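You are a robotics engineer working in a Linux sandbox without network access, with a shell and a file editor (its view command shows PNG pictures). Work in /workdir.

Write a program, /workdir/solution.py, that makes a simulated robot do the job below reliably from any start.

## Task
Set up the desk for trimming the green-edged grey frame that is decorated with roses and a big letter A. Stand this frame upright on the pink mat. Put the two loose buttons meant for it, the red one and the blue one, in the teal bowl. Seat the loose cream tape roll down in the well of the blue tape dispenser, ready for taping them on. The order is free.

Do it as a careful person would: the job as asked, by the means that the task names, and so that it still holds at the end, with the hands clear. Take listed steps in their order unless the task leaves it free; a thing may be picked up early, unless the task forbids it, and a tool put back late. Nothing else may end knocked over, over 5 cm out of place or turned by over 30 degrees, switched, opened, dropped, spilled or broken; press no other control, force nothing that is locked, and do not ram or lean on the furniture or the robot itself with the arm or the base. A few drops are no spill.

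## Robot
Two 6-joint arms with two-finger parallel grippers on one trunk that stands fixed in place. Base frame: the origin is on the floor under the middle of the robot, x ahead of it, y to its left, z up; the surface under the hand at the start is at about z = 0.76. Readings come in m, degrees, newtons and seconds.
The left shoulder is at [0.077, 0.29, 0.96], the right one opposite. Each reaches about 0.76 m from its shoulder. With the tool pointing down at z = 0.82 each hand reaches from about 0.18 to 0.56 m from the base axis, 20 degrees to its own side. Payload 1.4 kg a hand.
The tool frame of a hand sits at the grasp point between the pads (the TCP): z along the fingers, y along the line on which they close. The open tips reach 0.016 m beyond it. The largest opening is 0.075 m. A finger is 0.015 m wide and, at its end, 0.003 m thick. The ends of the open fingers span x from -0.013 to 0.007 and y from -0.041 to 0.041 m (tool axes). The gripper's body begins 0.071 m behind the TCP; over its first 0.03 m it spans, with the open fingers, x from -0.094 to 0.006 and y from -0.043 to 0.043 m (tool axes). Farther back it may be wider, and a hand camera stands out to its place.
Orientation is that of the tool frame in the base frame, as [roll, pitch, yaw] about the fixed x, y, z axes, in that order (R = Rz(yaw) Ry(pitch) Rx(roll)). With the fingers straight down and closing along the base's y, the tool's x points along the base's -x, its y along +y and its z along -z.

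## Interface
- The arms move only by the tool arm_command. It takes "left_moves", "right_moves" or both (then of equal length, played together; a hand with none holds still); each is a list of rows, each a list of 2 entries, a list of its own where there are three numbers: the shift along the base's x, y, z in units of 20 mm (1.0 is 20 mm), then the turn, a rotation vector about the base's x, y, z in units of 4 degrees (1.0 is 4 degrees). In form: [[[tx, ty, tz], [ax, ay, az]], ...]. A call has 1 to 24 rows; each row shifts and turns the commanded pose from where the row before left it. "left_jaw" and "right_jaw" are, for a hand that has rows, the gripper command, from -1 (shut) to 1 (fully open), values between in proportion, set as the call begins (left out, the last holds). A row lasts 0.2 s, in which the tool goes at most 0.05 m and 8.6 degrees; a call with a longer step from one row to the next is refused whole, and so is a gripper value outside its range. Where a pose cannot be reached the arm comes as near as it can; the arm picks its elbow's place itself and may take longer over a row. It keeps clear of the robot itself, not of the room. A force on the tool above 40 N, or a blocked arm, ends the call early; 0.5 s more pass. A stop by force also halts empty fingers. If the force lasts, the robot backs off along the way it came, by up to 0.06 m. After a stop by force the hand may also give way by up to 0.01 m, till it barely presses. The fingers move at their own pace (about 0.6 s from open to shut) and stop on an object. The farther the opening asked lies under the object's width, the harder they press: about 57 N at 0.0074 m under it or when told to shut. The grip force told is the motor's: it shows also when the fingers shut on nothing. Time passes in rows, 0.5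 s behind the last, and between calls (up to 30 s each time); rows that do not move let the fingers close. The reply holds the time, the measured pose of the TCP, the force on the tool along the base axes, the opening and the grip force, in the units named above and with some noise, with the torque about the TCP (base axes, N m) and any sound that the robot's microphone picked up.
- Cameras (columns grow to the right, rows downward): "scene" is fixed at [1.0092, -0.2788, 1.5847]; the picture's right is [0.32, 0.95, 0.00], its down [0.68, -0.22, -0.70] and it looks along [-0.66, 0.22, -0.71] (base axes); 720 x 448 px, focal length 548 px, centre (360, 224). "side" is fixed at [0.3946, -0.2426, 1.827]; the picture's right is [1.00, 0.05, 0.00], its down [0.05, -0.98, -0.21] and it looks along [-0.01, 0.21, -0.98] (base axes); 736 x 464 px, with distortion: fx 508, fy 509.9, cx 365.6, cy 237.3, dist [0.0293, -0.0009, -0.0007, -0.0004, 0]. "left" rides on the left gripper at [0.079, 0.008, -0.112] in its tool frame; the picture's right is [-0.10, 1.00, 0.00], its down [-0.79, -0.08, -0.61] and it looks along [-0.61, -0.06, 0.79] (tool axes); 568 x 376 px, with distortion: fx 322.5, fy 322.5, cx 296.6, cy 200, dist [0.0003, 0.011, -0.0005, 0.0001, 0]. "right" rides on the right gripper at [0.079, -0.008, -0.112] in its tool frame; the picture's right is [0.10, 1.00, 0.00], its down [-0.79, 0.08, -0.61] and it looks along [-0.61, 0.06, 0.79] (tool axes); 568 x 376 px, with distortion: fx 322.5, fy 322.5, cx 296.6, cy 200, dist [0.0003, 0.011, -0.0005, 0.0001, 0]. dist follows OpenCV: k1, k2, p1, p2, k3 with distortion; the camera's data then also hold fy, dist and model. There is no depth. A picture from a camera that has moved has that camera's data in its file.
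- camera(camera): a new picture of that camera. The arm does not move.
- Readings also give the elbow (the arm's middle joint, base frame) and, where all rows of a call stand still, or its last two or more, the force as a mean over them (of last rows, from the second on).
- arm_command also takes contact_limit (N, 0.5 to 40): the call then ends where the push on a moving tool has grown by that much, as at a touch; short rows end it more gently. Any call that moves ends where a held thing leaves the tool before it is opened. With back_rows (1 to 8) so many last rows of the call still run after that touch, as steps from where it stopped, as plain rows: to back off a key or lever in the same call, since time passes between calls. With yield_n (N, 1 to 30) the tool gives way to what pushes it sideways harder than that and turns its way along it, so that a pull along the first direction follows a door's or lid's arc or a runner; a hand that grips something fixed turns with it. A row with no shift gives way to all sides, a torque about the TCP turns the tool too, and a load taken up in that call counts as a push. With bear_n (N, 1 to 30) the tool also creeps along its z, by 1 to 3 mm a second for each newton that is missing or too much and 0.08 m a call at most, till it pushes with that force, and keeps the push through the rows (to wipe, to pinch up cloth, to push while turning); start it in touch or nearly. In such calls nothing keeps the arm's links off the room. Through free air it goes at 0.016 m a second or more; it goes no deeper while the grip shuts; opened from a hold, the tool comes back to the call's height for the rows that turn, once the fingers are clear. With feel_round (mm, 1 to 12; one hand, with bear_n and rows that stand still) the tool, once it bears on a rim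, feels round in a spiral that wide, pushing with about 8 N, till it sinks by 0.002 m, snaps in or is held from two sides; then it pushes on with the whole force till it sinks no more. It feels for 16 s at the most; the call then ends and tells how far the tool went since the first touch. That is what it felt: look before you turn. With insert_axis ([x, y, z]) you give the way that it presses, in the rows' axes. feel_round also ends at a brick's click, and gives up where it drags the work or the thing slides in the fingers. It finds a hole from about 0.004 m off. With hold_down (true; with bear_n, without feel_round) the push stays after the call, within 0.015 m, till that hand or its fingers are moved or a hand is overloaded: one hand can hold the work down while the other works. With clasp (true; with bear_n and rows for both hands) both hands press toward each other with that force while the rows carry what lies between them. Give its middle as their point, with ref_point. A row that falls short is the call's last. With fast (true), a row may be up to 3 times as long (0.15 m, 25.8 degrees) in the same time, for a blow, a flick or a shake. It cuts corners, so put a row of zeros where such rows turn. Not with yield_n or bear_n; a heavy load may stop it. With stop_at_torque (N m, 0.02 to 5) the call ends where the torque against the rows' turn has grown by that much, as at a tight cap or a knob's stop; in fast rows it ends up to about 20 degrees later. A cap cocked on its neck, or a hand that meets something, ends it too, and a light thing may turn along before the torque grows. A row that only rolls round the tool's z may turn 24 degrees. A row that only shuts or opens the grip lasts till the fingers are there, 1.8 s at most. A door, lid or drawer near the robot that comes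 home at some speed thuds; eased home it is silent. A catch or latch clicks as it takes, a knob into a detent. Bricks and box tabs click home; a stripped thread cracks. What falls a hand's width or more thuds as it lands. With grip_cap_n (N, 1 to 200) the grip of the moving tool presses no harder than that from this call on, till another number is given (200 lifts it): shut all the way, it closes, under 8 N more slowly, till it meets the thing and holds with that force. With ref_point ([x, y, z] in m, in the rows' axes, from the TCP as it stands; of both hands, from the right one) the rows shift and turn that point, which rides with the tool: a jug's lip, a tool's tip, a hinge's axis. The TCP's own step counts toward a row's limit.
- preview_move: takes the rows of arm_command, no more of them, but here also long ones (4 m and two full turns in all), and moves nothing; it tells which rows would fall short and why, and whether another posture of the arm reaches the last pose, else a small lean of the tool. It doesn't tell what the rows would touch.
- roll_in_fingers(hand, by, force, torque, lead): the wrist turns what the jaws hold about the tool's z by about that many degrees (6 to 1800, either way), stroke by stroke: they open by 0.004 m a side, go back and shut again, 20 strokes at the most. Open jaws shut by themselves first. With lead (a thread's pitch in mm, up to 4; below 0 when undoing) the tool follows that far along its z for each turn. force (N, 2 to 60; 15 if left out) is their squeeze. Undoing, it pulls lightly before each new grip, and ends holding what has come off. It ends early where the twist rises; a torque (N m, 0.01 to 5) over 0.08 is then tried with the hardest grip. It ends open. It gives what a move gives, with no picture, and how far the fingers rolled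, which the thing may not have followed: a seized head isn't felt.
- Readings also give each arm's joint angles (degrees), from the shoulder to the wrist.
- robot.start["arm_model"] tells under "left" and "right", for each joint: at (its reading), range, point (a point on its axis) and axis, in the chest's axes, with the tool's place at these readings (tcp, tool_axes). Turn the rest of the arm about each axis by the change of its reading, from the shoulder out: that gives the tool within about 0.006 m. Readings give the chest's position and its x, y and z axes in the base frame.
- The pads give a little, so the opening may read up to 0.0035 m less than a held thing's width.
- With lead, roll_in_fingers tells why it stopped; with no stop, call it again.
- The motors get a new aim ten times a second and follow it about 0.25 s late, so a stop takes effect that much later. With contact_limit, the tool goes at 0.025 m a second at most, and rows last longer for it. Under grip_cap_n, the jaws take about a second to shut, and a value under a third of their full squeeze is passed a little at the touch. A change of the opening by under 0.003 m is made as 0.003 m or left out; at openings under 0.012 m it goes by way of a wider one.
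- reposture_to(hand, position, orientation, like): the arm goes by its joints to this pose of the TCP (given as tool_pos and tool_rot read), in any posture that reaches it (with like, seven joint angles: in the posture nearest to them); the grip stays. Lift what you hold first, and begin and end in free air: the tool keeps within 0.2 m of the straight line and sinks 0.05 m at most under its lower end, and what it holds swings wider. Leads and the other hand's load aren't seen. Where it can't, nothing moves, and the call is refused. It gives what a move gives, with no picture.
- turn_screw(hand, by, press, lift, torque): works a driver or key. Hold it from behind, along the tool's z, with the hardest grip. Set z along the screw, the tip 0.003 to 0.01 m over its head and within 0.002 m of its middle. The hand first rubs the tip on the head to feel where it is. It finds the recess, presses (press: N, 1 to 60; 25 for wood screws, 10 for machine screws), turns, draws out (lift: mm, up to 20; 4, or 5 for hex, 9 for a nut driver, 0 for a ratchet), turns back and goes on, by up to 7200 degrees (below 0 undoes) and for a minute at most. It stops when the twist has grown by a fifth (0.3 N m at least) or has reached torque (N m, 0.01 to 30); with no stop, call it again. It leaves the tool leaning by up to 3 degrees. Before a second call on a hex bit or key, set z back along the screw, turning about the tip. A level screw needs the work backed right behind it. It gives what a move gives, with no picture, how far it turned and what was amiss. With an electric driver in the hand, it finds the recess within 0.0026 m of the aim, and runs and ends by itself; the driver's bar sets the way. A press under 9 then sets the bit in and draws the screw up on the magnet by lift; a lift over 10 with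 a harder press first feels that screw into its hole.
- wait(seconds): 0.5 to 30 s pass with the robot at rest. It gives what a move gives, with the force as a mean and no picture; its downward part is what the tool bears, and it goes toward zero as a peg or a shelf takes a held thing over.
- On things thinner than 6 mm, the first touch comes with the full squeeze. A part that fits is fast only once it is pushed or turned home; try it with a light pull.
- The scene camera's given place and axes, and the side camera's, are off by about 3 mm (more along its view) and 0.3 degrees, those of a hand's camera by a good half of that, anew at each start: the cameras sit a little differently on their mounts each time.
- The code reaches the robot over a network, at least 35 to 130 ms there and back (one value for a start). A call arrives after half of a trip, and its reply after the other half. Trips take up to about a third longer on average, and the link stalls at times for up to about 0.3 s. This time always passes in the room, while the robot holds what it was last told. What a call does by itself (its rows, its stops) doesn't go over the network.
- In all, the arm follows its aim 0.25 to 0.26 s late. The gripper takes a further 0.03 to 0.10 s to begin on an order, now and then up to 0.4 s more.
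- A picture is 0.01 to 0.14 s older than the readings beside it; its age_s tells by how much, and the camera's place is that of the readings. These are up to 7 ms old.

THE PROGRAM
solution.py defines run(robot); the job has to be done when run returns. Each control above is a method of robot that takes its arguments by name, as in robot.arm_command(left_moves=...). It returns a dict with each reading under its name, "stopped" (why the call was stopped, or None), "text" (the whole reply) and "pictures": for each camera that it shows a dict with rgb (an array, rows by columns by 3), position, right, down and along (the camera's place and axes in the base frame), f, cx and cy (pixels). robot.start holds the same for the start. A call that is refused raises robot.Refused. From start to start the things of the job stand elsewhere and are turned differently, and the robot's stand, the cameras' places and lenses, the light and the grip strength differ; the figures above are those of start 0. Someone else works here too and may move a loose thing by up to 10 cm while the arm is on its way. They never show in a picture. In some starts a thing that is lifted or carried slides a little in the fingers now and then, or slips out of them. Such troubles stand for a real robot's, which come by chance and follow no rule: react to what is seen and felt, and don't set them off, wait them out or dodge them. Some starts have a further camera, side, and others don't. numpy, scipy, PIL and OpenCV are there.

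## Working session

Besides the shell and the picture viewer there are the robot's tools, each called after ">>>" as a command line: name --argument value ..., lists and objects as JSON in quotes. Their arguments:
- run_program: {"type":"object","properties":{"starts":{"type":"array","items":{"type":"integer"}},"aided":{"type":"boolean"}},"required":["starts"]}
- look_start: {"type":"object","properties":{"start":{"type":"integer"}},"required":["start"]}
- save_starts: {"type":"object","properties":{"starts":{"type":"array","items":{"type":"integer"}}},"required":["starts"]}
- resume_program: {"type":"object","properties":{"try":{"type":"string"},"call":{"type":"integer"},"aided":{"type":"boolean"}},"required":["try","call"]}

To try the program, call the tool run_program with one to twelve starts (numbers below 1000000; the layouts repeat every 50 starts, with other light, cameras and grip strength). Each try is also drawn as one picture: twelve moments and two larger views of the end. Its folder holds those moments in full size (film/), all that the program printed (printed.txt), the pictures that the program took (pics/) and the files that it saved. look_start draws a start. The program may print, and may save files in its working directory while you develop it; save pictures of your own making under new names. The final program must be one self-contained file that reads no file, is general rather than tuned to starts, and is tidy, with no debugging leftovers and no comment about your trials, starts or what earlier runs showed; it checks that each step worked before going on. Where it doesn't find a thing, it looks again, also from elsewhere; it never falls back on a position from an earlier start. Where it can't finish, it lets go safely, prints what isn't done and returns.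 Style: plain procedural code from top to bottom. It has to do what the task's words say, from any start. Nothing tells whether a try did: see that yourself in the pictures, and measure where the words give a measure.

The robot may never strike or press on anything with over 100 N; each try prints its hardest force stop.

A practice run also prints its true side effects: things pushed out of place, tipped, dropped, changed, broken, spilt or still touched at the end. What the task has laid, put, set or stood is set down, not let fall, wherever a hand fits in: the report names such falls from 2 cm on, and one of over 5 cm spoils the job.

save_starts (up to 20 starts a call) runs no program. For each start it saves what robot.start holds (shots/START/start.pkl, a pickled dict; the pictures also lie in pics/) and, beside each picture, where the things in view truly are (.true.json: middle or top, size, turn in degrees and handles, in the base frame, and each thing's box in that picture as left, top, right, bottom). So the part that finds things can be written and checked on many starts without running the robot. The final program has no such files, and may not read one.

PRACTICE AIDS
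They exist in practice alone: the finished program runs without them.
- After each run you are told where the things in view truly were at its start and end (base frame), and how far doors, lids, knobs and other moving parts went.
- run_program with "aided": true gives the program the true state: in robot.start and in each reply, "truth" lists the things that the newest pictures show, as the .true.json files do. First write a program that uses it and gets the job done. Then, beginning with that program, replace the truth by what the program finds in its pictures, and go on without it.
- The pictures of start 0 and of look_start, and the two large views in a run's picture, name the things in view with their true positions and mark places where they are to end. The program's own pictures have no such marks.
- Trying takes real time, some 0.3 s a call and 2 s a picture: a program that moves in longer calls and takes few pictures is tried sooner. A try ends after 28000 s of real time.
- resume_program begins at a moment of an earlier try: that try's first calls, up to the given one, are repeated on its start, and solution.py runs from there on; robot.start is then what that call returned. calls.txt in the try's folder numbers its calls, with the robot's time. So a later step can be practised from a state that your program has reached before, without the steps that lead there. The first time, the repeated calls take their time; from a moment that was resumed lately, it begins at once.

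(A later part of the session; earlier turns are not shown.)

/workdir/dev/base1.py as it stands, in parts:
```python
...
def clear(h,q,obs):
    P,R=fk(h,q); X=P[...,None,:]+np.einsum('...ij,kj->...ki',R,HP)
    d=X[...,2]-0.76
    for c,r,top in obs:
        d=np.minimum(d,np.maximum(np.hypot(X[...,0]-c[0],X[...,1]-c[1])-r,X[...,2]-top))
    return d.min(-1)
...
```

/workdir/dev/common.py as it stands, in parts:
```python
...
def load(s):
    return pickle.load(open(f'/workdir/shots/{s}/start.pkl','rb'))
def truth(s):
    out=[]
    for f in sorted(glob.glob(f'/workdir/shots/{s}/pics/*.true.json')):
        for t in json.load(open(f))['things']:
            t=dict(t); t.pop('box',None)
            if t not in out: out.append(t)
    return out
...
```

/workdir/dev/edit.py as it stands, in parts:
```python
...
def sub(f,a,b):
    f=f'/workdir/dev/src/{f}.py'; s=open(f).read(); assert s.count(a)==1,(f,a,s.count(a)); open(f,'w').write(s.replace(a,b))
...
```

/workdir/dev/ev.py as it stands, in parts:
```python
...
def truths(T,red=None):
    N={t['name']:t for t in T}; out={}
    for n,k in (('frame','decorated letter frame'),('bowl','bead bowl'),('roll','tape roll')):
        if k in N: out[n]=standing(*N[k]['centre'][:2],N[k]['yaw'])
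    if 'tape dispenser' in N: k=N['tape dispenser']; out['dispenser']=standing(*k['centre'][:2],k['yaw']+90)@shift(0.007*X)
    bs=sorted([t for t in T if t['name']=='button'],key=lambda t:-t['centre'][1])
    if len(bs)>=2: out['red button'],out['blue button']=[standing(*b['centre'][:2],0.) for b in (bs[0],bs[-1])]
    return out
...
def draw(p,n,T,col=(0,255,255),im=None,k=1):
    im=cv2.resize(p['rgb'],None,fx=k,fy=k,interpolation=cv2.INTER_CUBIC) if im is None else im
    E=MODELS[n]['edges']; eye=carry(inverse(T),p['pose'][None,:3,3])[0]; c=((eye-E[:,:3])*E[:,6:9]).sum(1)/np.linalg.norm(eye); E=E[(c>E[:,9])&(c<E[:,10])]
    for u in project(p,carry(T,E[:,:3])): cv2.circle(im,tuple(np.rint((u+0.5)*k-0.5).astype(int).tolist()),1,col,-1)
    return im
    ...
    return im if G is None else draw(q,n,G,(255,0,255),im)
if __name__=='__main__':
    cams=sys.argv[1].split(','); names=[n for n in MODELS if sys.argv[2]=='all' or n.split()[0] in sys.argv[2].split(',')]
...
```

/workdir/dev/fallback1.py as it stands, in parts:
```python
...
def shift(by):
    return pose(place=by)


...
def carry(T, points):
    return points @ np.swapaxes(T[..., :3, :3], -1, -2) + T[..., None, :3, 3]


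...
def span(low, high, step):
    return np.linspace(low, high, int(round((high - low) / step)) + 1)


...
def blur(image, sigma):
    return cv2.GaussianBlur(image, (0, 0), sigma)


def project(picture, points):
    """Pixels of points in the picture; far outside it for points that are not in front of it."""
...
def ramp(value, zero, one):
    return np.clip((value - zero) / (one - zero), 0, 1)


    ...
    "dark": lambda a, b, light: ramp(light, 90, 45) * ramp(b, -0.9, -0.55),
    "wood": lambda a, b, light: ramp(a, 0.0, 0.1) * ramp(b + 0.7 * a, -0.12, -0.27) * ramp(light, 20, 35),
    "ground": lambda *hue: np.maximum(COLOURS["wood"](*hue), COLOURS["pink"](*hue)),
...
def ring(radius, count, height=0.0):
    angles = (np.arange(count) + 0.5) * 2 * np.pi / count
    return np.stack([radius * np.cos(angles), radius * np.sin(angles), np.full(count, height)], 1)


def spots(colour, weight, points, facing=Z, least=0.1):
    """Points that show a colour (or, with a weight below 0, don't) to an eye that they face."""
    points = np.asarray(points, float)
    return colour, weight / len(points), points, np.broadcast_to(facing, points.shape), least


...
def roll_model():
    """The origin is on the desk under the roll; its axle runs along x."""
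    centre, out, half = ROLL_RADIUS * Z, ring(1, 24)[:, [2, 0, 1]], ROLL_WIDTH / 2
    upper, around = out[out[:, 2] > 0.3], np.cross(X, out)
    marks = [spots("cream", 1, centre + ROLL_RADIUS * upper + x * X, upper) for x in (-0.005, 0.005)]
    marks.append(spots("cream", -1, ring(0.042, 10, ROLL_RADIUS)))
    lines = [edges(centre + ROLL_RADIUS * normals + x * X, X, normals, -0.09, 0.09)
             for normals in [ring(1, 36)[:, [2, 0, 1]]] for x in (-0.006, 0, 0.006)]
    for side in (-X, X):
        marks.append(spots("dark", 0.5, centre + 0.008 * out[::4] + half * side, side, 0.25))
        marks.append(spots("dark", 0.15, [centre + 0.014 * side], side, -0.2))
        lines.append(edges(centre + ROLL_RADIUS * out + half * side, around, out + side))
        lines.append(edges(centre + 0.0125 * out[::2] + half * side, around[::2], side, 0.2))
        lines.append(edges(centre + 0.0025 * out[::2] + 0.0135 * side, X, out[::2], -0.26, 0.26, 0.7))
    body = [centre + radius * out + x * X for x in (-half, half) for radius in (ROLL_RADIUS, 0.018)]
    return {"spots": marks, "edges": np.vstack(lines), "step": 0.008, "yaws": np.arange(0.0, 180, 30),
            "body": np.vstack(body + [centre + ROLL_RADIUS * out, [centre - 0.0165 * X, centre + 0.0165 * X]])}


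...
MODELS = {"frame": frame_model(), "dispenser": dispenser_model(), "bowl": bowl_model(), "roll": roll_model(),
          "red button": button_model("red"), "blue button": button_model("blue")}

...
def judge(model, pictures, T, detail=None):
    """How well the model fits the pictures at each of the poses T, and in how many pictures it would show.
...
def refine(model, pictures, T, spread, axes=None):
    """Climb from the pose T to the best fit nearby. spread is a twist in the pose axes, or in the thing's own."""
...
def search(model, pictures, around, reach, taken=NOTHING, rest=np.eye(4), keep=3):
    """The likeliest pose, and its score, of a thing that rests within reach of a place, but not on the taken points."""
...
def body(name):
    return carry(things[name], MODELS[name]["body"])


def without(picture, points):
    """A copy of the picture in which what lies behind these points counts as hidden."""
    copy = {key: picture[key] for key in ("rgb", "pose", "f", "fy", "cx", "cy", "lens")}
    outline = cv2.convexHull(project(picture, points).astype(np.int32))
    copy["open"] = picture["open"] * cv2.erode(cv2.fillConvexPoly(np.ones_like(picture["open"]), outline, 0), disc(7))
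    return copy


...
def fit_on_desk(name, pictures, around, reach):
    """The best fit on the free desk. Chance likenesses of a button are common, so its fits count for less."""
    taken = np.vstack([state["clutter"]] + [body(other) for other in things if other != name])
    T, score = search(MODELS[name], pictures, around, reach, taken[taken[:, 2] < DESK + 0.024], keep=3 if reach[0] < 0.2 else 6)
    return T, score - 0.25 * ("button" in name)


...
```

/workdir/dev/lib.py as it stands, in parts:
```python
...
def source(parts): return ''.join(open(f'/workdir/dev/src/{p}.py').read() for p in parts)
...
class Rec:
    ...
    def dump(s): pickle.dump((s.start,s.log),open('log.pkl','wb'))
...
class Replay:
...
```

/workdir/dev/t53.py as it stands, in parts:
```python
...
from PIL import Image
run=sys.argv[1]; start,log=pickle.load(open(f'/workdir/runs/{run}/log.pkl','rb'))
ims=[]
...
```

View /workdir/tmp/a.png

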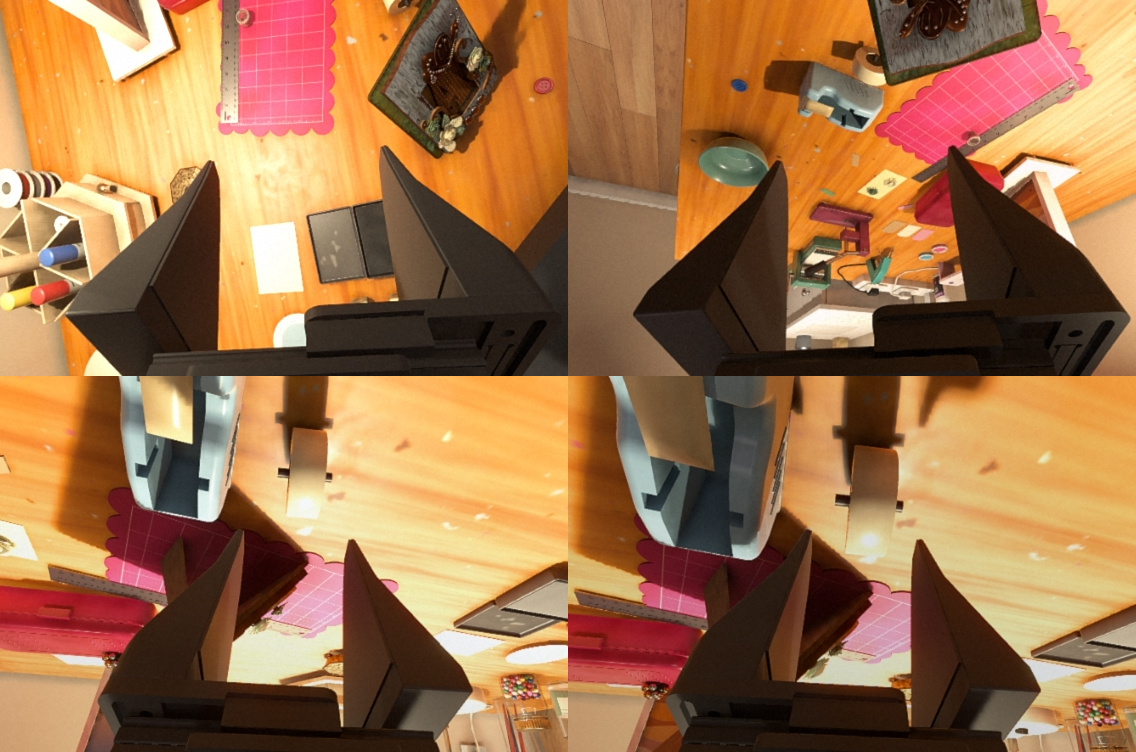

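```bash
cd /workdir/dev; cp -r src src_v4; cat > cache.py <<'EOF'
"""cache.py RUN... : replay and keep the pictures of every survey and close refit"""
from lib import *
KEYS=('rgb','pose','f','fy','cx','cy','lens','open','camera')
def slim(P): return [{k:v for k,v in p.items() if k in KEYS} for p in P]
for run in sys.argv[1:]:
    f=f'/workdir/tmp/cache_{run}.pkl'
    if os.path.exists(f): continue
    g={}; exec(compile(open(f'/workdir/runs/{run}/source.py').read(),'src','exec'),g); out=[]; R=Replay(run)
    find0,refit0=g['find'],g['refit']; last=[None]; known={}
    def st(): return {k:v for k,v in g['state'].items() if k not in ('robot','map','weight','reply')}
    def find(name,P):
        if name=='frame': out.append({'kind':'survey','i':R.i,'P':slim(P),'before':dict(g['things']),'state':pickle.loads(pickle.dumps(st()))})
        find0(name,P); out[-1]['things']=dict(g['things']); out[-1]['truth']=R.truth
    def refit(name,P,close=True):
        before=dict(g['things']); ok=refit0(name,P,close)
        if close: out.append({'kind':'refit','name':name,'i':R.i,'P':slim(P),'before':before,'things':dict(g['things']),'ok':ok,'truth':R.truth,'clutter':g['state']['clutter']})
        return ok
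    g['find'],g['refit']=find,refit
    try: g['run'](R); print(run,'end',R.i,len(R.log),flush=True)
    except Done as e: print(run,'diverged',R.i,len(R.log),flush=True)
    pickle.dump(out,open(f,'wb'))
EOF
export OMP_NUM_THREADS=1 OPENBLAS_NUM_THREADS=1; ls ../runs | grep -E '^0(19|21|22)_' | xargs -P2 -n3 python3 cache.py > ../tmp/cache.log 2>&1; cat ../tmp/cache.log
```

```text
Still running in the background as job /tmp/bash_jobs.1000/280d434872c7 (pid 8540).
```

```bash
cd /workdir/dev; cat ../tmp/cache.log | awk '{printf "%s %s %s/%s; ",$1,$2,$3,$4}'; cat > t60.py <<'EOF'
# true against best false fit in the first survey of cached runs
from ev import *
def truth_poses(e,run):
    start=pickle.load(open(f'/workdir/runs/{run}/log.pkl','rb'))[0] if 0 else None
def first(run):
    C_=pickle.load(open(f'/workdir/tmp/cache_{run}.pkl','rb')); e=C_[0]; s=int(run.split('start')[1])
    G=truths(C.truth(s%50))
    off=np.median([e['things'][n][:3,3]-G[n][:3,3] for n in ('frame','dispenser','bowl')],0)
    return e,{n:shift(off)@T for n,T in G.items()},C_
if __name__=='__main__':
  for run in sys.argv[2:]:
    e,G,_=first(run); state.clear(); state.update(e['state']); P=e['P']; out=f'{run:12s} {len(P)}'
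    for n in sys.argv[1].split(','):
        things.clear(); things.update({k:e['things'][k] for k in list(MODELS)[:list(MODELS).index(n)]})
        T,sc=refine(MODELS[n],P,G[n],[0.004,0.004,0,0,0,0.05]); v=judge(MODELS[n],P,T[None])[1][0]
        taken=np.vstack([body(o) for o in things]+[carry(G[n],MODELS[n]['body']*[1.5,1.5,1])]); taken=taken[taken[:,2]<DESK+0.024]
        F,fs=search(MODELS[n],P,(0.47,0),(0.32,0.52),taken,keep=6)
        out+=f' | {n[:4]} {G[n][:2,3].round(2)} {sc:.2f} v{v:.1f} false {fs:.2f} v{judge(MODELS[n],P,F[None])[1][0]:.1f} {F[:2,3].round(2)}'
    print(out,flush=True)
EOF
export OMP_NUM_THREADS=1 OPENBLAS_NUM_THREADS=1; ls ../runs | grep -E '^0(19|21|22)_' | xargs -P2 -n17 python3 t60.py roll,dispenser | sort
```

```text
Done.  /; 019_start10 end 178/178; Done.  /; 019_start15 end 229/229; Done.  /; 019_start13 end 176/176; Done.  /; 019_start2 end 183/183; Done.  /; 019_start14 end 176/176; Done.  /; 019_start23 end 249/249; Done.  /; 019_start3 end 179/179; Done.  /; 019_start9 end 185/185; Done.  /; 019_start4 end 215/215; Done.  /; 021_start18 end 177/177; Done.  /; 021_start19 end 188/188; Done.  /; 019_start7 end 201/201; Done.  /; 021_start24 end 189/189; Done.  /; 021_start20 end 205/205; Done.  /; 021_start25 end 177/177; Done.  /; 021_start21 end 178/178; Done.  /; 021_start26 end 179/179; Done.  /; 021_start22 end 188/188; Done.  /; 021_start27 end 174/174; Done.  /; 021_start31 end 185/185; Done.  /; 021_start28 end 185/185; Done.  /; 022_start32 end 173/173; Done.  /; 021_start29 end 176/176; Done.  /; 022_start33 end 179/179; Done.  /; 022_start34 end 201/201; Done.  /; 022_start39 end 187/187; Done.  /; 022_start35 end 182/182; Done.  /; 022_start58 end 175/175; Done.  /; 022_start61 end 254/254; Done.  /; 022_start36 end 246/246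; Done.  /; 022_start67 end 191/191; Done.  /; 022_start88 end 225/225; Done.  /; 022_start73 end 252/252; Done.  /; 022_start80 end 183/183; 019_start10  10 | roll [0.47 0.02] 1.56 v5.2 false 0.78 v4.7 [0.59 0.45] | disp [ 0.5  -0.05] 1.76 v5.4 false 0.56 v5.0 [0.74 0.36]
019_start13  10 | roll [0.48 0.09] 1.60 v5.8 false 0.88 v3.5 [0.25 0.39] | disp [ 0.45 -0.01] 1.81 v5.0 false 0.60 v5.7 [ 0.43 -0.27]
019_start14  10 | roll [0.49 0.03] 1.50 v5.0 false 0.75 v5.0 [0.59 0.38] | disp [ 0.51 -0.11] 1.85 v5.4 false 0.62 v6.3 [ 0.49 -0.25]
019_start15  10 | roll [0.31 0.11] 1.72 v5.0 false 0.90 v3.5 [0.49 0.43] | disp [ 0.41 -0.06] 1.81 v6.5 false 0.60 v3.2 [ 0.78 -0.1 ]
019_start2   10 | roll [0.41 0.07] 1.59 v6.2 false 0.88 v4.0 [0.55 0.47] | disp [ 0.46 -0.02] 1.68 v5.9 false 0.56 v3.4 [0.7  0.41]
019_start23  10 | roll [0.51 0.07] 1.50 v5.3 false 1.16 v4.0 [0.36 0.42] | disp [0.65 0.  ] 1.41 v7.1 false 0.57 v2.4 [0.52 0.5 ]
019_start3   10 | roll [0.45 0.12] 1.52 v6.5 false 0.96 v1.9 [0.6  0.48] | disp [ 0.51 -0.01] 1.52 v5.5 false 0.67 v3.0 [ 0.67 -0.54]
019_start4   10 | roll [0.43 0.08] 1.64 v7.0 false 0.79 v6.2 [0.49 0.29] | disp [ 0.5  -0.05] 1.61 v5.6 false 0.58 v6.0 [ 0.48 -0.27]
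019_start7   10 | roll [0.42 0.05] 1.31 v6.8 false 0.71 v2.8 [ 0.24 -0.43] | disp [ 0.46 -0.06] 1.70 v5.2 false 0.65 v5.7 [ 0.44 -0.34]
019_start9   10 | roll [0.42 0.09] 1.54 v7.0 false 0.91 v3.6 [0.59 0.39] | disp [ 0.5  -0.11] 1.73 v5.8 false 0.57 v5.0 [ 0.41 -0.39]
021_start18  10 | roll [0.47 0.03] 1.43 v5.8 false 0.84 v2.3 [0.54 0.43] | disp [ 0.45 -0.06] 1.80 v4.6 false 0.65 v4.1 [0.59 0.31]
021_start19  10 | roll [0.31 0.13] 1.60 v5.4 false 0.85 v1.7 [0.53 0.49] | disp [ 0.45 -0.01] 1.67 v5.0 false 0.70 v2.2 [ 0.61 -0.54]
021_start20  10 | roll [ 0.48 -0.  ] 1.53 v5.5 false 0.88 v3.9 [0.54 0.39] | disp [ 0.46 -0.1 ] 1.73 v5.1 false 0.64 v5.9 [ 0.43 -0.24]
021_start21  10 | roll [0.48 0.06] 1.48 v6.0 false 0.73 v3.2 [0.25 0.34] | disp [ 0.46 -0.07] 1.82 v5.2 false 0.55 v3.9 [0.7  0.45]
021_start22  10 | roll [ 0.52 -0.01] 1.49 v5.9 false 0.82 v6.0 [0.59 0.39] | disp [ 0.51 -0.11] 1.80 v6.3 false 0.63 v6.9 [ 0.42 -0.25]
021_start24  10 | roll [0.4  0.05] 1.67 v6.8 false 0.99 v2.6 [0.6  0.49] | disp [ 0.51 -0.01] 1.66 v4.7 false 0.60 v3.5 [0.75 0.35]
021_start25  10 | roll [0.4 0.1] 1.49 v8.1 false 0.75 v1.9 [ 0.24 -0.52] | disp [ 0.45 -0.05] 1.84 v5.8 false 0.71 v4.6 [0.62 0.31]
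021_start26  10 | roll [0.4  0.02] 1.69 v6.9 false 1.09 v1.8 [0.55 0.44] | disp [ 0.46 -0.06] 1.74 v4.8 false 0.59 v2.7 [0.7  0.32]
021_start27  10 | roll [0.43 0.14] 1.22 v7.1 false 0.77 v3.0 [ 0.63 -0.52] | disp [ 0.45 -0.01] 1.72 v5.0 false 0.61 v4.2 [0.61 0.35]
021_start28  10 | roll [0.42 0.  ] 1.70 v5.0 false 0.88 v3.2 [0.59 0.38] | disp [ 0.51 -0.11] 1.79 v6.0 false 0.59 v3.2 [0.74 0.26]
021_start29  10 | roll [0.49 0.02] 1.61 v5.1 false 0.82 v1.9 [0.56 0.52] | disp [ 0.46 -0.06] 1.79 v4.5 false 0.59 v4.0 [0.7  0.31]
021_start31  10 | roll [0.5  0.05] 1.60 v5.0 false 0.82 v3.7 [0.59 0.43] | disp [ 0.51 -0.06] 1.71 v5.3 false 0.61 v3.9 [0.74 0.27]
022_start32  10 | roll [ 0.45 -0.  ] 1.59 v4.0 false 0.77 v4.9 [0.58 0.39] | disp [ 0.5  -0.11] 1.79 v6.2 false 0.58 v5.5 [0.6  0.26]
022_start33  10 | roll [0.54 0.06] 1.63 v5.8 false 0.83 v4.0 [ 0.69 -0.52] | disp [ 0.5  -0.02] 1.74 v5.8 false 0.63 v6.4 [ 0.43 -0.29]
022_start34  10 | roll [0.48 0.05] 1.60 v5.4 false 0.78 v3.6 [0.6  0.43] | disp [ 0.46 -0.06] 1.80 v4.9 false 0.61 v4.8 [ 0.36 -0.3 ]
022_start35  10 | roll [0.35 0.06] 1.71 v6.5 false 0.99 v1.1 [0.55 0.47] | disp [ 0.46 -0.11] 1.65 v5.3 false 0.69 v2.1 [0.69 0.26]
022_start36  10 | roll [0.33 0.16] 1.63 v5.7 false 0.90 v2.0 [ 0.78 -0.52] | disp [ 0.4  -0.01] 1.71 v6.8 false 0.58 v5.1 [0.6  0.36]
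022_start39  10 | roll [0.44 0.06] 1.63 v6.9 false 1.05 v1.8 [0.18 0.3 ] | disp [ 0.52 -0.07] 1.61 v5.2 false 0.68 v5.8 [ 0.5  -0.33]
022_start58  10 | roll [ 0.4  -0.03] 1.68 v6.0 false 1.04 v3.5 [0.29 0.41] | disp [ 0.57 -0.01] 1.57 v6.4 false 0.60 v2.0 [0.46 0.48]
022_start61  10 | roll [0.49 0.14] 1.57 v6.9 false 0.98 v3.9 [0.32 0.46] | disp [0.57 0.  ] 1.52 v6.0 false 0.58 v2.5 [0.49 0.45]
022_start67  10 | roll [ 0.36 -0.01] 1.75 v8.1 false 1.22 v3.3 [0.28 0.35] | disp [ 0.57 -0.07] 1.54 v6.1 false 0.70 v2.1 [0.47 0.41]
022_start73  10 | roll [0.51 0.08] 1.52 v5.2 false 1.17 v4.0 [0.36 0.42] | disp [0.65 0.  ] 1.41 v6.9 false 0.61 v2.2 [0.5  0.51]
022_start80  10 | roll [ 0.4  -0.04] 1.67 v5.8 false 0.88 v2.1 [0.59 0.52] | disp [ 0.51 -0.07] 1.64 v4.8 false 0.58 v5.6 [ 0.4  -0.24]
022_start88  10 | roll [0.47 0.05] 1.23 v5.2 false 1.41 v2.0 [0.22 0.41] | disp [ 0.51 -0.  ] 1.64 v5.8 false 0.80 v2.3 [0.43 0.45]
```

```bash
cd /workdir/dev; cat > t61.py <<'EOF'
from t60 import *
from PIL import Image
rows=[]
for a in sys.argv[1:]:
    run,*xy=a.split(':'); e,G,_=first(run); state.clear(); state.update(e['state']); P=e['P']; M=MODELS['roll']
    T=search(M,P,[float(v) for v in xy],(0.02,0.02))[0] if xy else refine(M,P,G['roll'],[0.004,0.004,0,0,0,0.05])[0]
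    ims=[]
    for p in P:
        sc,v=judge(M,[p],T[None],0.0015); c0=judge(M,[p],T[None])[0]
        if v[0]<0.2: continue
        u=project(p,carry(T,M['body'])); c=(u.max(0)+u.min(0))/2; r=max(12,(u.max(0)-u.min(0)).max()*0.8); k=70/r
        im=cv2.warpAffine(p['rgb'],np.array([[k,0,(r-c[0])*k],[0,k,(r-c[1])*k]]),(140,140),flags=cv2.INTER_CUBIC)
        f=(v[0]+0.4)/v[0]; cv2.putText(im,f'{c0[0]*f:.2f} {(sc[0]-c0[0])*f:.2f}',(2,12),0,0.45,(0,255,255),1); ims.append(im)
    rows.append(np.hstack((ims+[np.zeros((140,140,3),np.uint8)]*9)[:9]))
Image.fromarray(np.vstack(rows)).save('/workdir/tmp/a.png')
EOF
python3 t61.py 022_start88 022_start88:0.22:0.41 022_start67:0.28:0.35 022_start73:0.36:0.42 021_start27 019_start7 021_start18 019_start14
```

```text
(no output)
```

View /workdir/tmp/a.png

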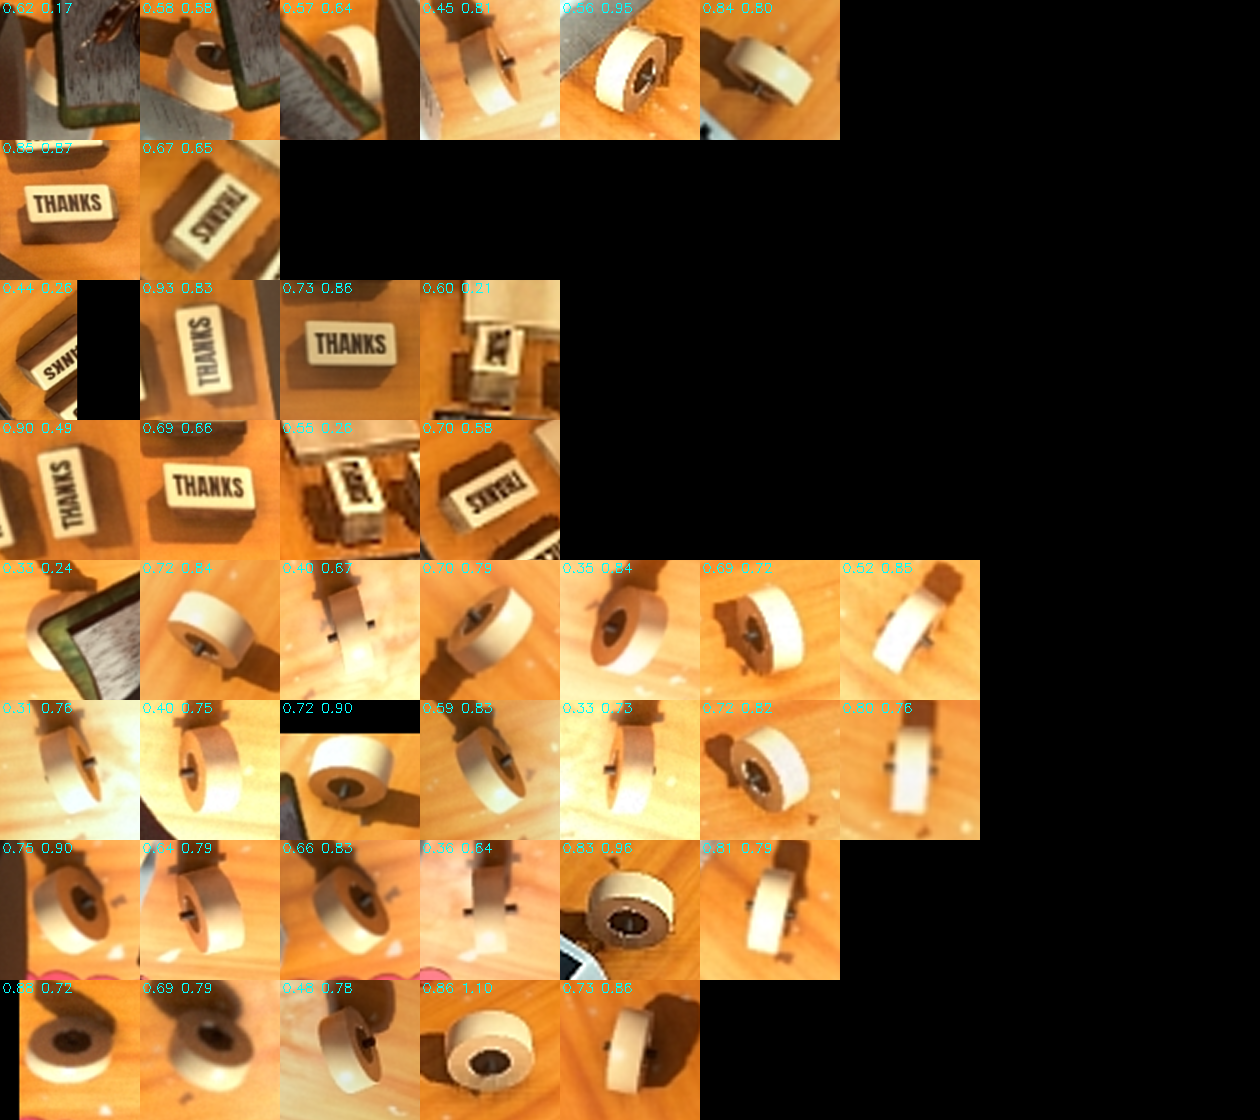

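```bash
cd /workdir/dev; cat edit.py; python3 - <<'EOF'
from edit import *
sub('p3','''    "wood": lambda''','''    "busy": lambda a, b, light: ramp(blur(np.hypot(*np.gradient(np.log(light + 25))), 0.8), 0.05, 0.11),
    "wood": lambda''')
sub('p3','''    marks.append(spots("cream", -1, ring(0.042, 10, ROLL_RADIUS)))
''','''    marks += [spots("busy", -1.5, centre + ROLL_RADIUS * upper, upper, 0.6), spots("cream", -1, ring(0.042, 10, ROLL_RADIUS))]
''')
EOF
sed -i "s/P=e\['P'\]; out=f'{run:12s} {len(P)}'/P0=e['P']; P1=[without(p,carry(e['things']['frame'],MODELS['frame']['body'])) for p in P0]; out=f'{run:12s}'/; s/        things.clear(); things.update({k/        P=P0 if n=='frame' else P1; things.clear(); things.update({k/" t60.py
export OMP_NUM_THREADS=1 OPENBLAS_NUM_THREADS=1; ls ../runs | grep -E '^0(19|21|22)_' | xargs -P2 -n17 python3 t60.py roll,bowl | sort
```

```text
import re
def sub(f,a,b):
    f=f'/workdir/dev/src/{f}.py'; s=open(f).read(); assert s.count(a)==1,(f,a,s.count(a)); open(f,'w').write(s.replace(a,b))
def swap(f,name,new):
    f=f'/workdir/dev/src/{f}.py'; s=open(f).read(); m=re.search(r'^def '+name+r'\(.*?(?=^\n\n|\Z)',s,re.S|re.M); open(f,'w').write(s[:m.start()]+new.lstrip('\n')+s[m.end():])
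019_start10  | roll [0.47 0.02] 1.50 v5.4 false 0.74 v3.6 [0.58 0.53] | bowl [ 0.44 -0.32] 1.98 v4.9 false 1.98 v4.9 [ 0.44 -0.32]
019_start13  | roll [0.48 0.09] 1.57 v5.9 false 0.93 v0.9 [0.23 0.46] | bowl [ 0.42 -0.26] 2.13 v5.2 false 2.12 v5.2 [ 0.42 -0.26]
019_start14  | roll [0.49 0.03] 1.48 v5.0 false 0.69 v3.7 [0.6  0.47] | bowl [ 0.49 -0.24] 2.08 v6.2 false 2.08 v6.3 [ 0.49 -0.24]
019_start15  | roll [0.31 0.11] 1.69 v5.0 false 0.86 v2.0 [0.5  0.52] | bowl [ 0.31 -0.2 ] 2.03 v4.0 false 2.02 v4.1 [ 0.31 -0.2 ]
019_start2   | roll [0.41 0.07] 1.57 v6.3 false 0.75 v2.5 [0.24 0.45] | bowl [ 0.35 -0.21] 2.06 v4.8 false 2.05 v4.8 [ 0.34 -0.21]
019_start23  | roll [0.51 0.07] 1.48 v5.2 false 0.80 v3.1 [0.3  0.48] | bowl [ 0.71 -0.23] 2.06 v4.5 false 2.06 v4.5 [ 0.71 -0.24]
019_start3   | roll [0.45 0.12] 1.50 v6.5 false 0.66 v2.0 [0.19 0.21] | bowl [ 0.42 -0.23] 2.06 v5.6 false 2.07 v5.7 [ 0.42 -0.23]
019_start4   | roll [0.43 0.08] 1.62 v7.0 false 0.68 v2.9 [0.17 0.37] | bowl [ 0.48 -0.26] 2.07 v6.0 false 2.07 v6.0 [ 0.48 -0.26]
019_start7   | roll [0.42 0.05] 1.31 v6.7 false 0.71 v2.9 [ 0.24 -0.43] | bowl [ 0.43 -0.34] 1.97 v5.5 false 1.97 v5.3 [ 0.43 -0.35]
019_start9   | roll [0.42 0.09] 1.52 v7.0 false 0.86 v2.1 [0.6  0.47] | bowl [ 0.42 -0.39] 2.12 v4.6 false 2.11 v4.6 [ 0.42 -0.39]
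021_start18  | roll [0.47 0.03] 1.43 v5.8 false 0.72 v1.0 [0.55 0.52] | bowl [ 0.42 -0.23] 2.06 v6.7 false 2.06 v6.7 [ 0.42 -0.23]
021_start19  | roll [0.31 0.13] 1.67 v4.7 false 0.74 v1.7 [0.53 0.49] | bowl [ 0.37 -0.17] 2.11 v5.4 false 2.09 v5.3 [ 0.37 -0.17]
021_start20  | roll [ 0.48 -0.  ] 1.52 v5.5 false 0.91 v2.3 [0.23 0.39] | bowl [ 0.43 -0.23] 2.14 v5.5 false 2.15 v5.5 [ 0.43 -0.23]
021_start21  | roll [0.48 0.06] 1.48 v5.9 false 0.72 v3.0 [0.25 0.32] | bowl [ 0.41 -0.26] 2.11 v5.3 false 2.11 v5.3 [ 0.4  -0.26]
021_start22  | roll [ 0.52 -0.01] 1.46 v6.0 false 0.71 v2.0 [ 0.77 -0.44] | bowl [ 0.44 -0.25] 2.09 v6.7 false 2.09 v6.7 [ 0.44 -0.25]
021_start24  | roll [0.4  0.05] 1.66 v6.9 false 0.72 v2.4 [0.75 0.49] | bowl [ 0.38 -0.15] 2.06 v5.9 false 2.04 v6.1 [ 0.37 -0.16]
021_start25  | roll [0.4 0.1] 1.52 v7.8 false 0.75 v1.9 [ 0.24 -0.52] | bowl [ 0.42 -0.18] 2.06 v6.7 false 2.05 v6.8 [ 0.42 -0.19]
021_start26  | roll [0.4  0.02] 1.67 v7.0 false 1.03 v1.1 [0.54 0.52] | bowl [ 0.42 -0.35] 2.02 v5.6 false 2.02 v5.5 [ 0.42 -0.35]
021_start27  | roll [0.43 0.14] 1.31 v6.2 false 0.77 v3.0 [ 0.63 -0.52] | bowl [ 0.41 -0.13] 2.00 v6.0 false 1.99 v6.0 [ 0.41 -0.14]
021_start28  | roll [0.42 0.  ] 1.71 v4.8 false 0.76 v2.4 [0.6  0.47] | bowl [ 0.45 -0.37] 2.11 v5.3 false 2.11 v5.3 [ 0.45 -0.37]
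021_start29  | roll [0.49 0.02] 1.59 v5.1 false 0.82 v1.9 [0.56 0.52] | bowl [ 0.43 -0.26] 2.08 v6.1 false 2.08 v6.0 [ 0.43 -0.26]
021_start31  | roll [0.5  0.05] 1.60 v5.0 false 0.70 v1.0 [0.45 0.49] | bowl [ 0.4  -0.24] 2.00 v5.3 false 1.99 v5.2 [ 0.4  -0.24]
022_start32  | roll [ 0.45 -0.  ] 1.57 v4.0 false 0.74 v3.8 [0.59 0.47] | bowl [ 0.46 -0.32] 2.03 v5.2 false 2.03 v5.1 [ 0.46 -0.32]
022_start33  | roll [0.54 0.06] 1.58 v6.0 false 0.81 v4.2 [ 0.69 -0.52] | bowl [ 0.43 -0.28] 1.90 v6.0 false 1.90 v5.9 [ 0.43 -0.28]
022_start34  | roll [0.48 0.05] 1.59 v5.5 false 0.68 v2.9 [ 0.73 -0.4 ] | bowl [ 0.36 -0.29] 2.06 v4.9 false 2.07 v4.8 [ 0.36 -0.29]
022_start35  | roll [0.35 0.06] 1.70 v6.5 false 0.97 v1.2 [0.55 0.47] | bowl [ 0.41 -0.33] 2.08 v5.5 false 2.08 v5.5 [ 0.41 -0.33]
022_start36  | roll [0.33 0.16] 1.62 v5.8 false 0.90 v2.0 [ 0.78 -0.52] | bowl [ 0.36 -0.16] 2.11 v5.5 false 2.10 v5.6 [ 0.36 -0.16]
022_start39  | roll [0.44 0.06] 1.60 v6.9 false 1.04 v1.9 [0.18 0.3 ] | bowl [ 0.49 -0.33] 1.93 v5.6 false 1.92 v5.6 [ 0.49 -0.33]
022_start58  | roll [ 0.4  -0.03] 1.67 v6.1 false 0.85 v2.8 [0.25 0.5 ] | bowl [ 0.61 -0.22] 2.06 v5.0 false 2.07 v5.1 [ 0.61 -0.22]
022_start61  | roll [0.49 0.14] 1.55 v6.9 false 0.83 v2.7 [0.23 0.48] | bowl [ 0.67 -0.23] 2.05 v4.4 false 2.03 v4.4 [ 0.67 -0.23]
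022_start67  | roll [ 0.36 -0.01] 1.72 v8.1 false 1.00 v2.0 [0.22 0.4 ] | bowl [ 0.63 -0.29] 1.97 v4.9 false 1.97 v4.9 [ 0.63 -0.29]
022_start73  | roll [0.51 0.08] 1.52 v5.2 false 0.95 v3.1 [0.29 0.47] | bowl [ 0.71 -0.23] 2.03 v4.4 false 2.03 v4.4 [ 0.71 -0.23]
022_start80  | roll [ 0.4  -0.04] 1.65 v5.8 false 0.88 v2.1 [0.59 0.52] | bowl [ 0.4  -0.23] 2.02 v5.6 false 2.02 v5.7 [ 0.4  -0.23]
022_start88  | roll [0.47 0.05] 1.41 v3.6 false 1.09 v1.0 [0.2  0.51] | bowl [ 0.57 -0.23] 2.05 v5.7 false 2.03 v5.8 [ 0.57 -0.23]
```

```bash
cd /workdir/dev; cat > t62.py <<'EOF'
from t60 import *
for run in sys.argv[1:]:
    e,G,_=first(run); state.clear(); state.update(e['state']); P0=e['P']; P1=[without(p,carry(e['things']['frame'],MODELS['frame']['body'])) for p in P0]; out=f'{run:12s}'
    for n in ('frame','red button','blue button'):
        P=P0 if n=='frame' else P1; things.clear(); things.update({k:e['things'][k] for k in list(MODELS)[:list(MODELS).index(n)]})
        Tg=e['things'][n]; T,sc=refine(MODELS[n],P,Tg,[0.003,0.003,0,0,0,0.03*(n=='frame')]); v=judge(MODELS[n],P,T[None])[1][0]
        s0=refine(MODELS[n],P0,Tg,[0.003,0.003,0,0,0,0.03*(n=='frame')])[1]
        state['clutter']=carry(Tg,np.vstack([ring(r,60) for r in span(0,0.13 if n=='frame' else 0.03,0.005)]))
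        F,fs=fit_on_desk(n,P,(0.47,0),(0.32,0.52)); b=0.25*('button' in n)
        out+=f' | {n[:4]} {s0-b:.2f} {sc-b:.2f} v{v:.1f} false {fs:.2f} v{judge(MODELS[n],P,F[None])[1][0]:.1f}'+(f' {F[:2,3].round(2)}' if fs>1.05 else '')
    print(out,flush=True)
EOF
export OMP_NUM_THREADS=1 OPENBLAS_NUM_THREADS=1; ls ../runs | grep -E '^0(19|21|22)_' | xargs -P2 -n17 python3 t62.py | sort
```

```text
019_start10  | fram 1.63 1.63 v6.0 false 0.83 v1.5 | red  1.42 1.42 v6.1 false 0.58 v4.1 | blue 1.77 1.77 v4.2 false 0.54 v5.0
019_start13  | fram 1.68 1.68 v3.5 false 0.73 v1.6 | red  1.54 1.54 v6.0 false 0.67 v5.3 | blue 1.65 1.65 v7.1 false 0.56 v5.0
019_start14  | fram 1.61 1.61 v5.7 false 1.03 v1.0 | red  1.56 1.56 v8.0 false 0.59 v2.8 | blue 1.89 1.89 v5.9 false 0.58 v3.0
019_start15  | fram 1.69 1.69 v4.2 false 0.74 v1.5 | red  1.48 1.48 v3.0 false 0.61 v7.0 | blue 1.82 1.82 v4.0 false 0.59 v6.4
019_start2   | fram 1.63 1.63 v5.0 false 0.76 v1.5 | red  1.31 1.37 v5.9 false 0.63 v7.1 | blue 1.73 1.73 v7.3 false 0.60 v3.0
019_start23  | fram 1.56 1.56 v5.9 false 0.89 v1.0 | red  1.53 1.53 v7.0 false 0.56 v6.5 | blue 1.75 1.75 v7.0 false 0.54 v3.0
019_start3   | fram 1.62 1.62 v5.7 false 0.66 v1.5 | red  1.30 1.30 v7.0 false 0.48 v7.0 | blue 1.78 1.78 v7.6 false 0.53 v3.7
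019_start4   | fram 1.68 1.68 v4.5 false 0.93 v1.1 | red  1.50 1.50 v7.1 false 0.68 v3.0 | blue 1.72 1.72 v6.0 false 0.69 v3.0
019_start7   | fram 1.52 1.52 v5.8 false 0.68 v2.0 | red  1.58 1.58 v6.0 false 0.69 v3.0 | blue 1.83 1.83 v6.8 false 0.69 v3.0
019_start9   | fram 1.70 1.70 v4.4 false 0.77 v1.4 | red  1.50 1.50 v6.0 false 0.58 v7.0 | blue 1.82 1.81 v7.0 false 0.54 v4.0
021_start18  | fram 1.55 1.55 v5.6 false 0.72 v1.1 | red  1.47 1.47 v8.9 false 0.67 v5.0 | blue 1.80 1.80 v3.9 false 0.67 v5.0
021_start19  | fram 1.48 1.48 v6.0 false 1.03 v1.0 | red  1.21 1.44 v5.7 false 0.54 v6.0 | blue 1.76 1.76 v5.2 false 0.56 v5.0
021_start20  | fram 1.62 1.62 v4.0 false 0.71 v1.4 | red  1.52 1.52 v5.9 false 0.69 v6.1 | blue 1.81 1.81 v6.9 false 0.69 v6.1
021_start21  | fram 1.67 1.67 v4.9 false 0.74 v2.7 | red  1.51 1.50 v6.1 false 0.56 v2.8 | blue 1.57 1.57 v5.0 false 0.55 v3.0
021_start22  | fram 1.61 1.61 v4.9 false 0.58 v3.2 | red  1.50 1.51 v6.6 false 0.63 v3.0 | blue 1.92 1.92 v5.2 false 0.63 v3.0
021_start24  | fram 1.67 1.67 v4.3 false 0.67 v2.0 | red  1.53 1.53 v6.1 false 0.57 v5.0 | blue 1.67 1.67 v8.0 false 0.65 v3.0
021_start25  | fram 1.59 1.59 v4.9 false 0.73 v2.0 | red  1.59 1.59 v7.8 false 0.58 v5.9 | blue 1.74 1.74 v5.0 false 0.55 v4.5
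021_start26  | fram 1.69 1.69 v3.6 false 0.77 v1.2 | red  1.32 1.32 v6.8 false 0.58 v3.0 | blue 1.79 1.79 v7.0 false 0.58 v3.0
021_start27  | fram 1.45 1.45 v4.8 false 0.83 v2.0 | red  1.60 1.60 v5.0 false 0.64 v4.0 | blue 1.82 1.82 v5.7 false 0.64 v4.0
021_start28  | fram 1.67 1.67 v5.0 false 0.79 v1.5 | red  1.46 1.46 v8.0 false 0.60 v3.9 | blue 1.70 1.71 v3.6 false 0.55 v3.1
021_start29  | fram 1.57 1.57 v5.8 false 0.90 v1.0 | red  1.52 1.52 v3.4 false 0.69 v6.4 | blue 1.82 1.82 v3.8 false 0.56 v5.2
021_start31  | fram 1.61 1.61 v6.1 false 0.82 v1.3 | red  1.32 1.38 v6.1 false 0.60 v6.2 | blue 1.69 1.69 v8.7 false 0.54 v5.0
022_start32  | fram 1.64 1.64 v5.3 false 0.81 v2.9 | red  1.50 1.50 v6.7 false 0.63 v6.8 | blue 1.80 1.80 v5.9 false 0.54 v4.0
022_start33  | fram 1.46 1.46 v5.9 false 0.69 v3.1 | red  1.66 1.66 v6.9 false 0.62 v6.9 | blue 1.85 1.85 v7.4 false 0.63 v5.0
022_start34  | fram 1.68 1.67 v3.8 false 0.72 v1.5 | red  1.57 1.57 v7.1 false 0.61 v3.5 | blue 1.84 1.84 v5.2 false 0.59 v4.4
022_start35  | fram 1.64 1.64 v4.1 false 0.85 v1.2 | red  1.44 1.44 v8.7 false 0.59 v3.3 | blue 1.72 1.72 v5.2 false 0.59 v3.3
022_start36  | fram 1.63 1.63 v3.4 false 0.90 v1.5 | red  1.55 1.55 v6.7 false 0.69 v4.7 | blue 1.50 1.50 v3.6 false 0.69 v4.7
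022_start39  | fram 1.66 1.66 v5.7 false 0.71 v2.1 | red  1.45 1.45 v6.9 false 0.79 v5.0 | blue 1.77 1.77 v6.4 false 0.79 v5.0
022_start58  | fram 1.64 1.64 v6.2 false 0.79 v0.8 | red  1.50 1.50 v6.9 false 0.61 v7.4 | blue 1.80 1.80 v7.8 false 0.53 v4.2
022_start61  | fram 1.58 1.58 v5.4 false 0.76 v1.3 | red  1.60 1.60 v6.7 false 0.60 v7.1 | blue 1.60 1.60 v7.4 false 0.57 v4.6
022_start67  | fram 1.67 1.67 v5.3 false 0.82 v1.0 | red  1.61 1.61 v8.0 false 0.61 v4.0 | blue 1.72 1.72 v6.8 false 0.43 v5.1
022_start73  | fram 1.59 1.59 v5.5 false 0.73 v2.1 | red  1.67 1.67 v7.1 false 0.59 v7.7 | blue 1.75 1.75 v7.0 false 0.56 v3.1
022_start80  | fram 1.57 1.57 v5.0 false 0.66 v2.0 | red  1.28 1.45 v4.9 false 0.58 v5.2 | blue 1.75 1.75 v5.2 false 0.53 v3.8
022_start88  | fram 1.62 1.62 v6.2 false 0.75 v1.1 | red  1.44 1.44 v6.0 false 0.64 v8.0 | blue 1.84 1.84 v8.0 false 0.57 v2.8
```

```bash
cd /workdir/dev; cat > t63.py <<'EOF'
from t60 import *
from PIL import Image
ims=[]; allsc={}
for run in sorted(r for r in os.listdir('/workdir/runs') if r[:3] in ('019','021','022')):
    C_=pickle.load(open(f'/workdir/tmp/cache_{run}.pkl','rb'))
    for e in C_:
        if e['kind']=='refit':
            n=e['name']; T0=e['things'][n]; P=e['P']; things.clear(); things.update(e['things'])
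            T,sc=refine(MODELS[n],P,T0,[0.002,0.002,0,0,0,0.02*(len(MODELS[n]['yaws'])>1)]); allsc.setdefault(n,[]).append(sc)
            if sc<1.05:
                p=P[0]; im=draw(p,n,T); cv2.putText(im,f"{run} #{e['i']} {n} {sc:.2f}",(4,24),0,0.8,(0,255,255),2); ims.append(cv2.resize(im,(378,250),interpolation=cv2.INTER_AREA)); print(run,e['i'],n,round(sc,2),e['ok'])
for n,v in allsc.items(): print(n,len(v),np.percentile(v,[0,5,25,50]).round(2))
ims+=[ims[0]*0]*(-len(ims)%4)
Image.fromarray(np.vstack([np.hstack(ims[i:i+4]) for i in range(0,len(ims),4)])).save('/workdir/tmp/a.png')
EOF
python3 t63.py
```

```text
019_start15 110 red button 0.02 False
019_start7 29 roll 0.82 False
021_start20 29 roll 0.08 False
022_start33 33 roll 0.94 True
022_start36 136 blue button 0.45 False
022_start36 162 blue button 0.53 False
022_start88 129 roll 0.85 True
022_start88 133 roll 0.7 True
roll 80 [0.08 0.94 1.3  1.43]
dispenser 37 [1.14 1.17 1.23 1.28]
frame 108 [1.06 1.17 1.31 1.44]
red button 77 [0.02 1.16 1.67 1.87]
bowl 68 [1.6  1.73 1.85 1.9 ]
blue button 75 [0.45 1.59 2.06 2.11]
```

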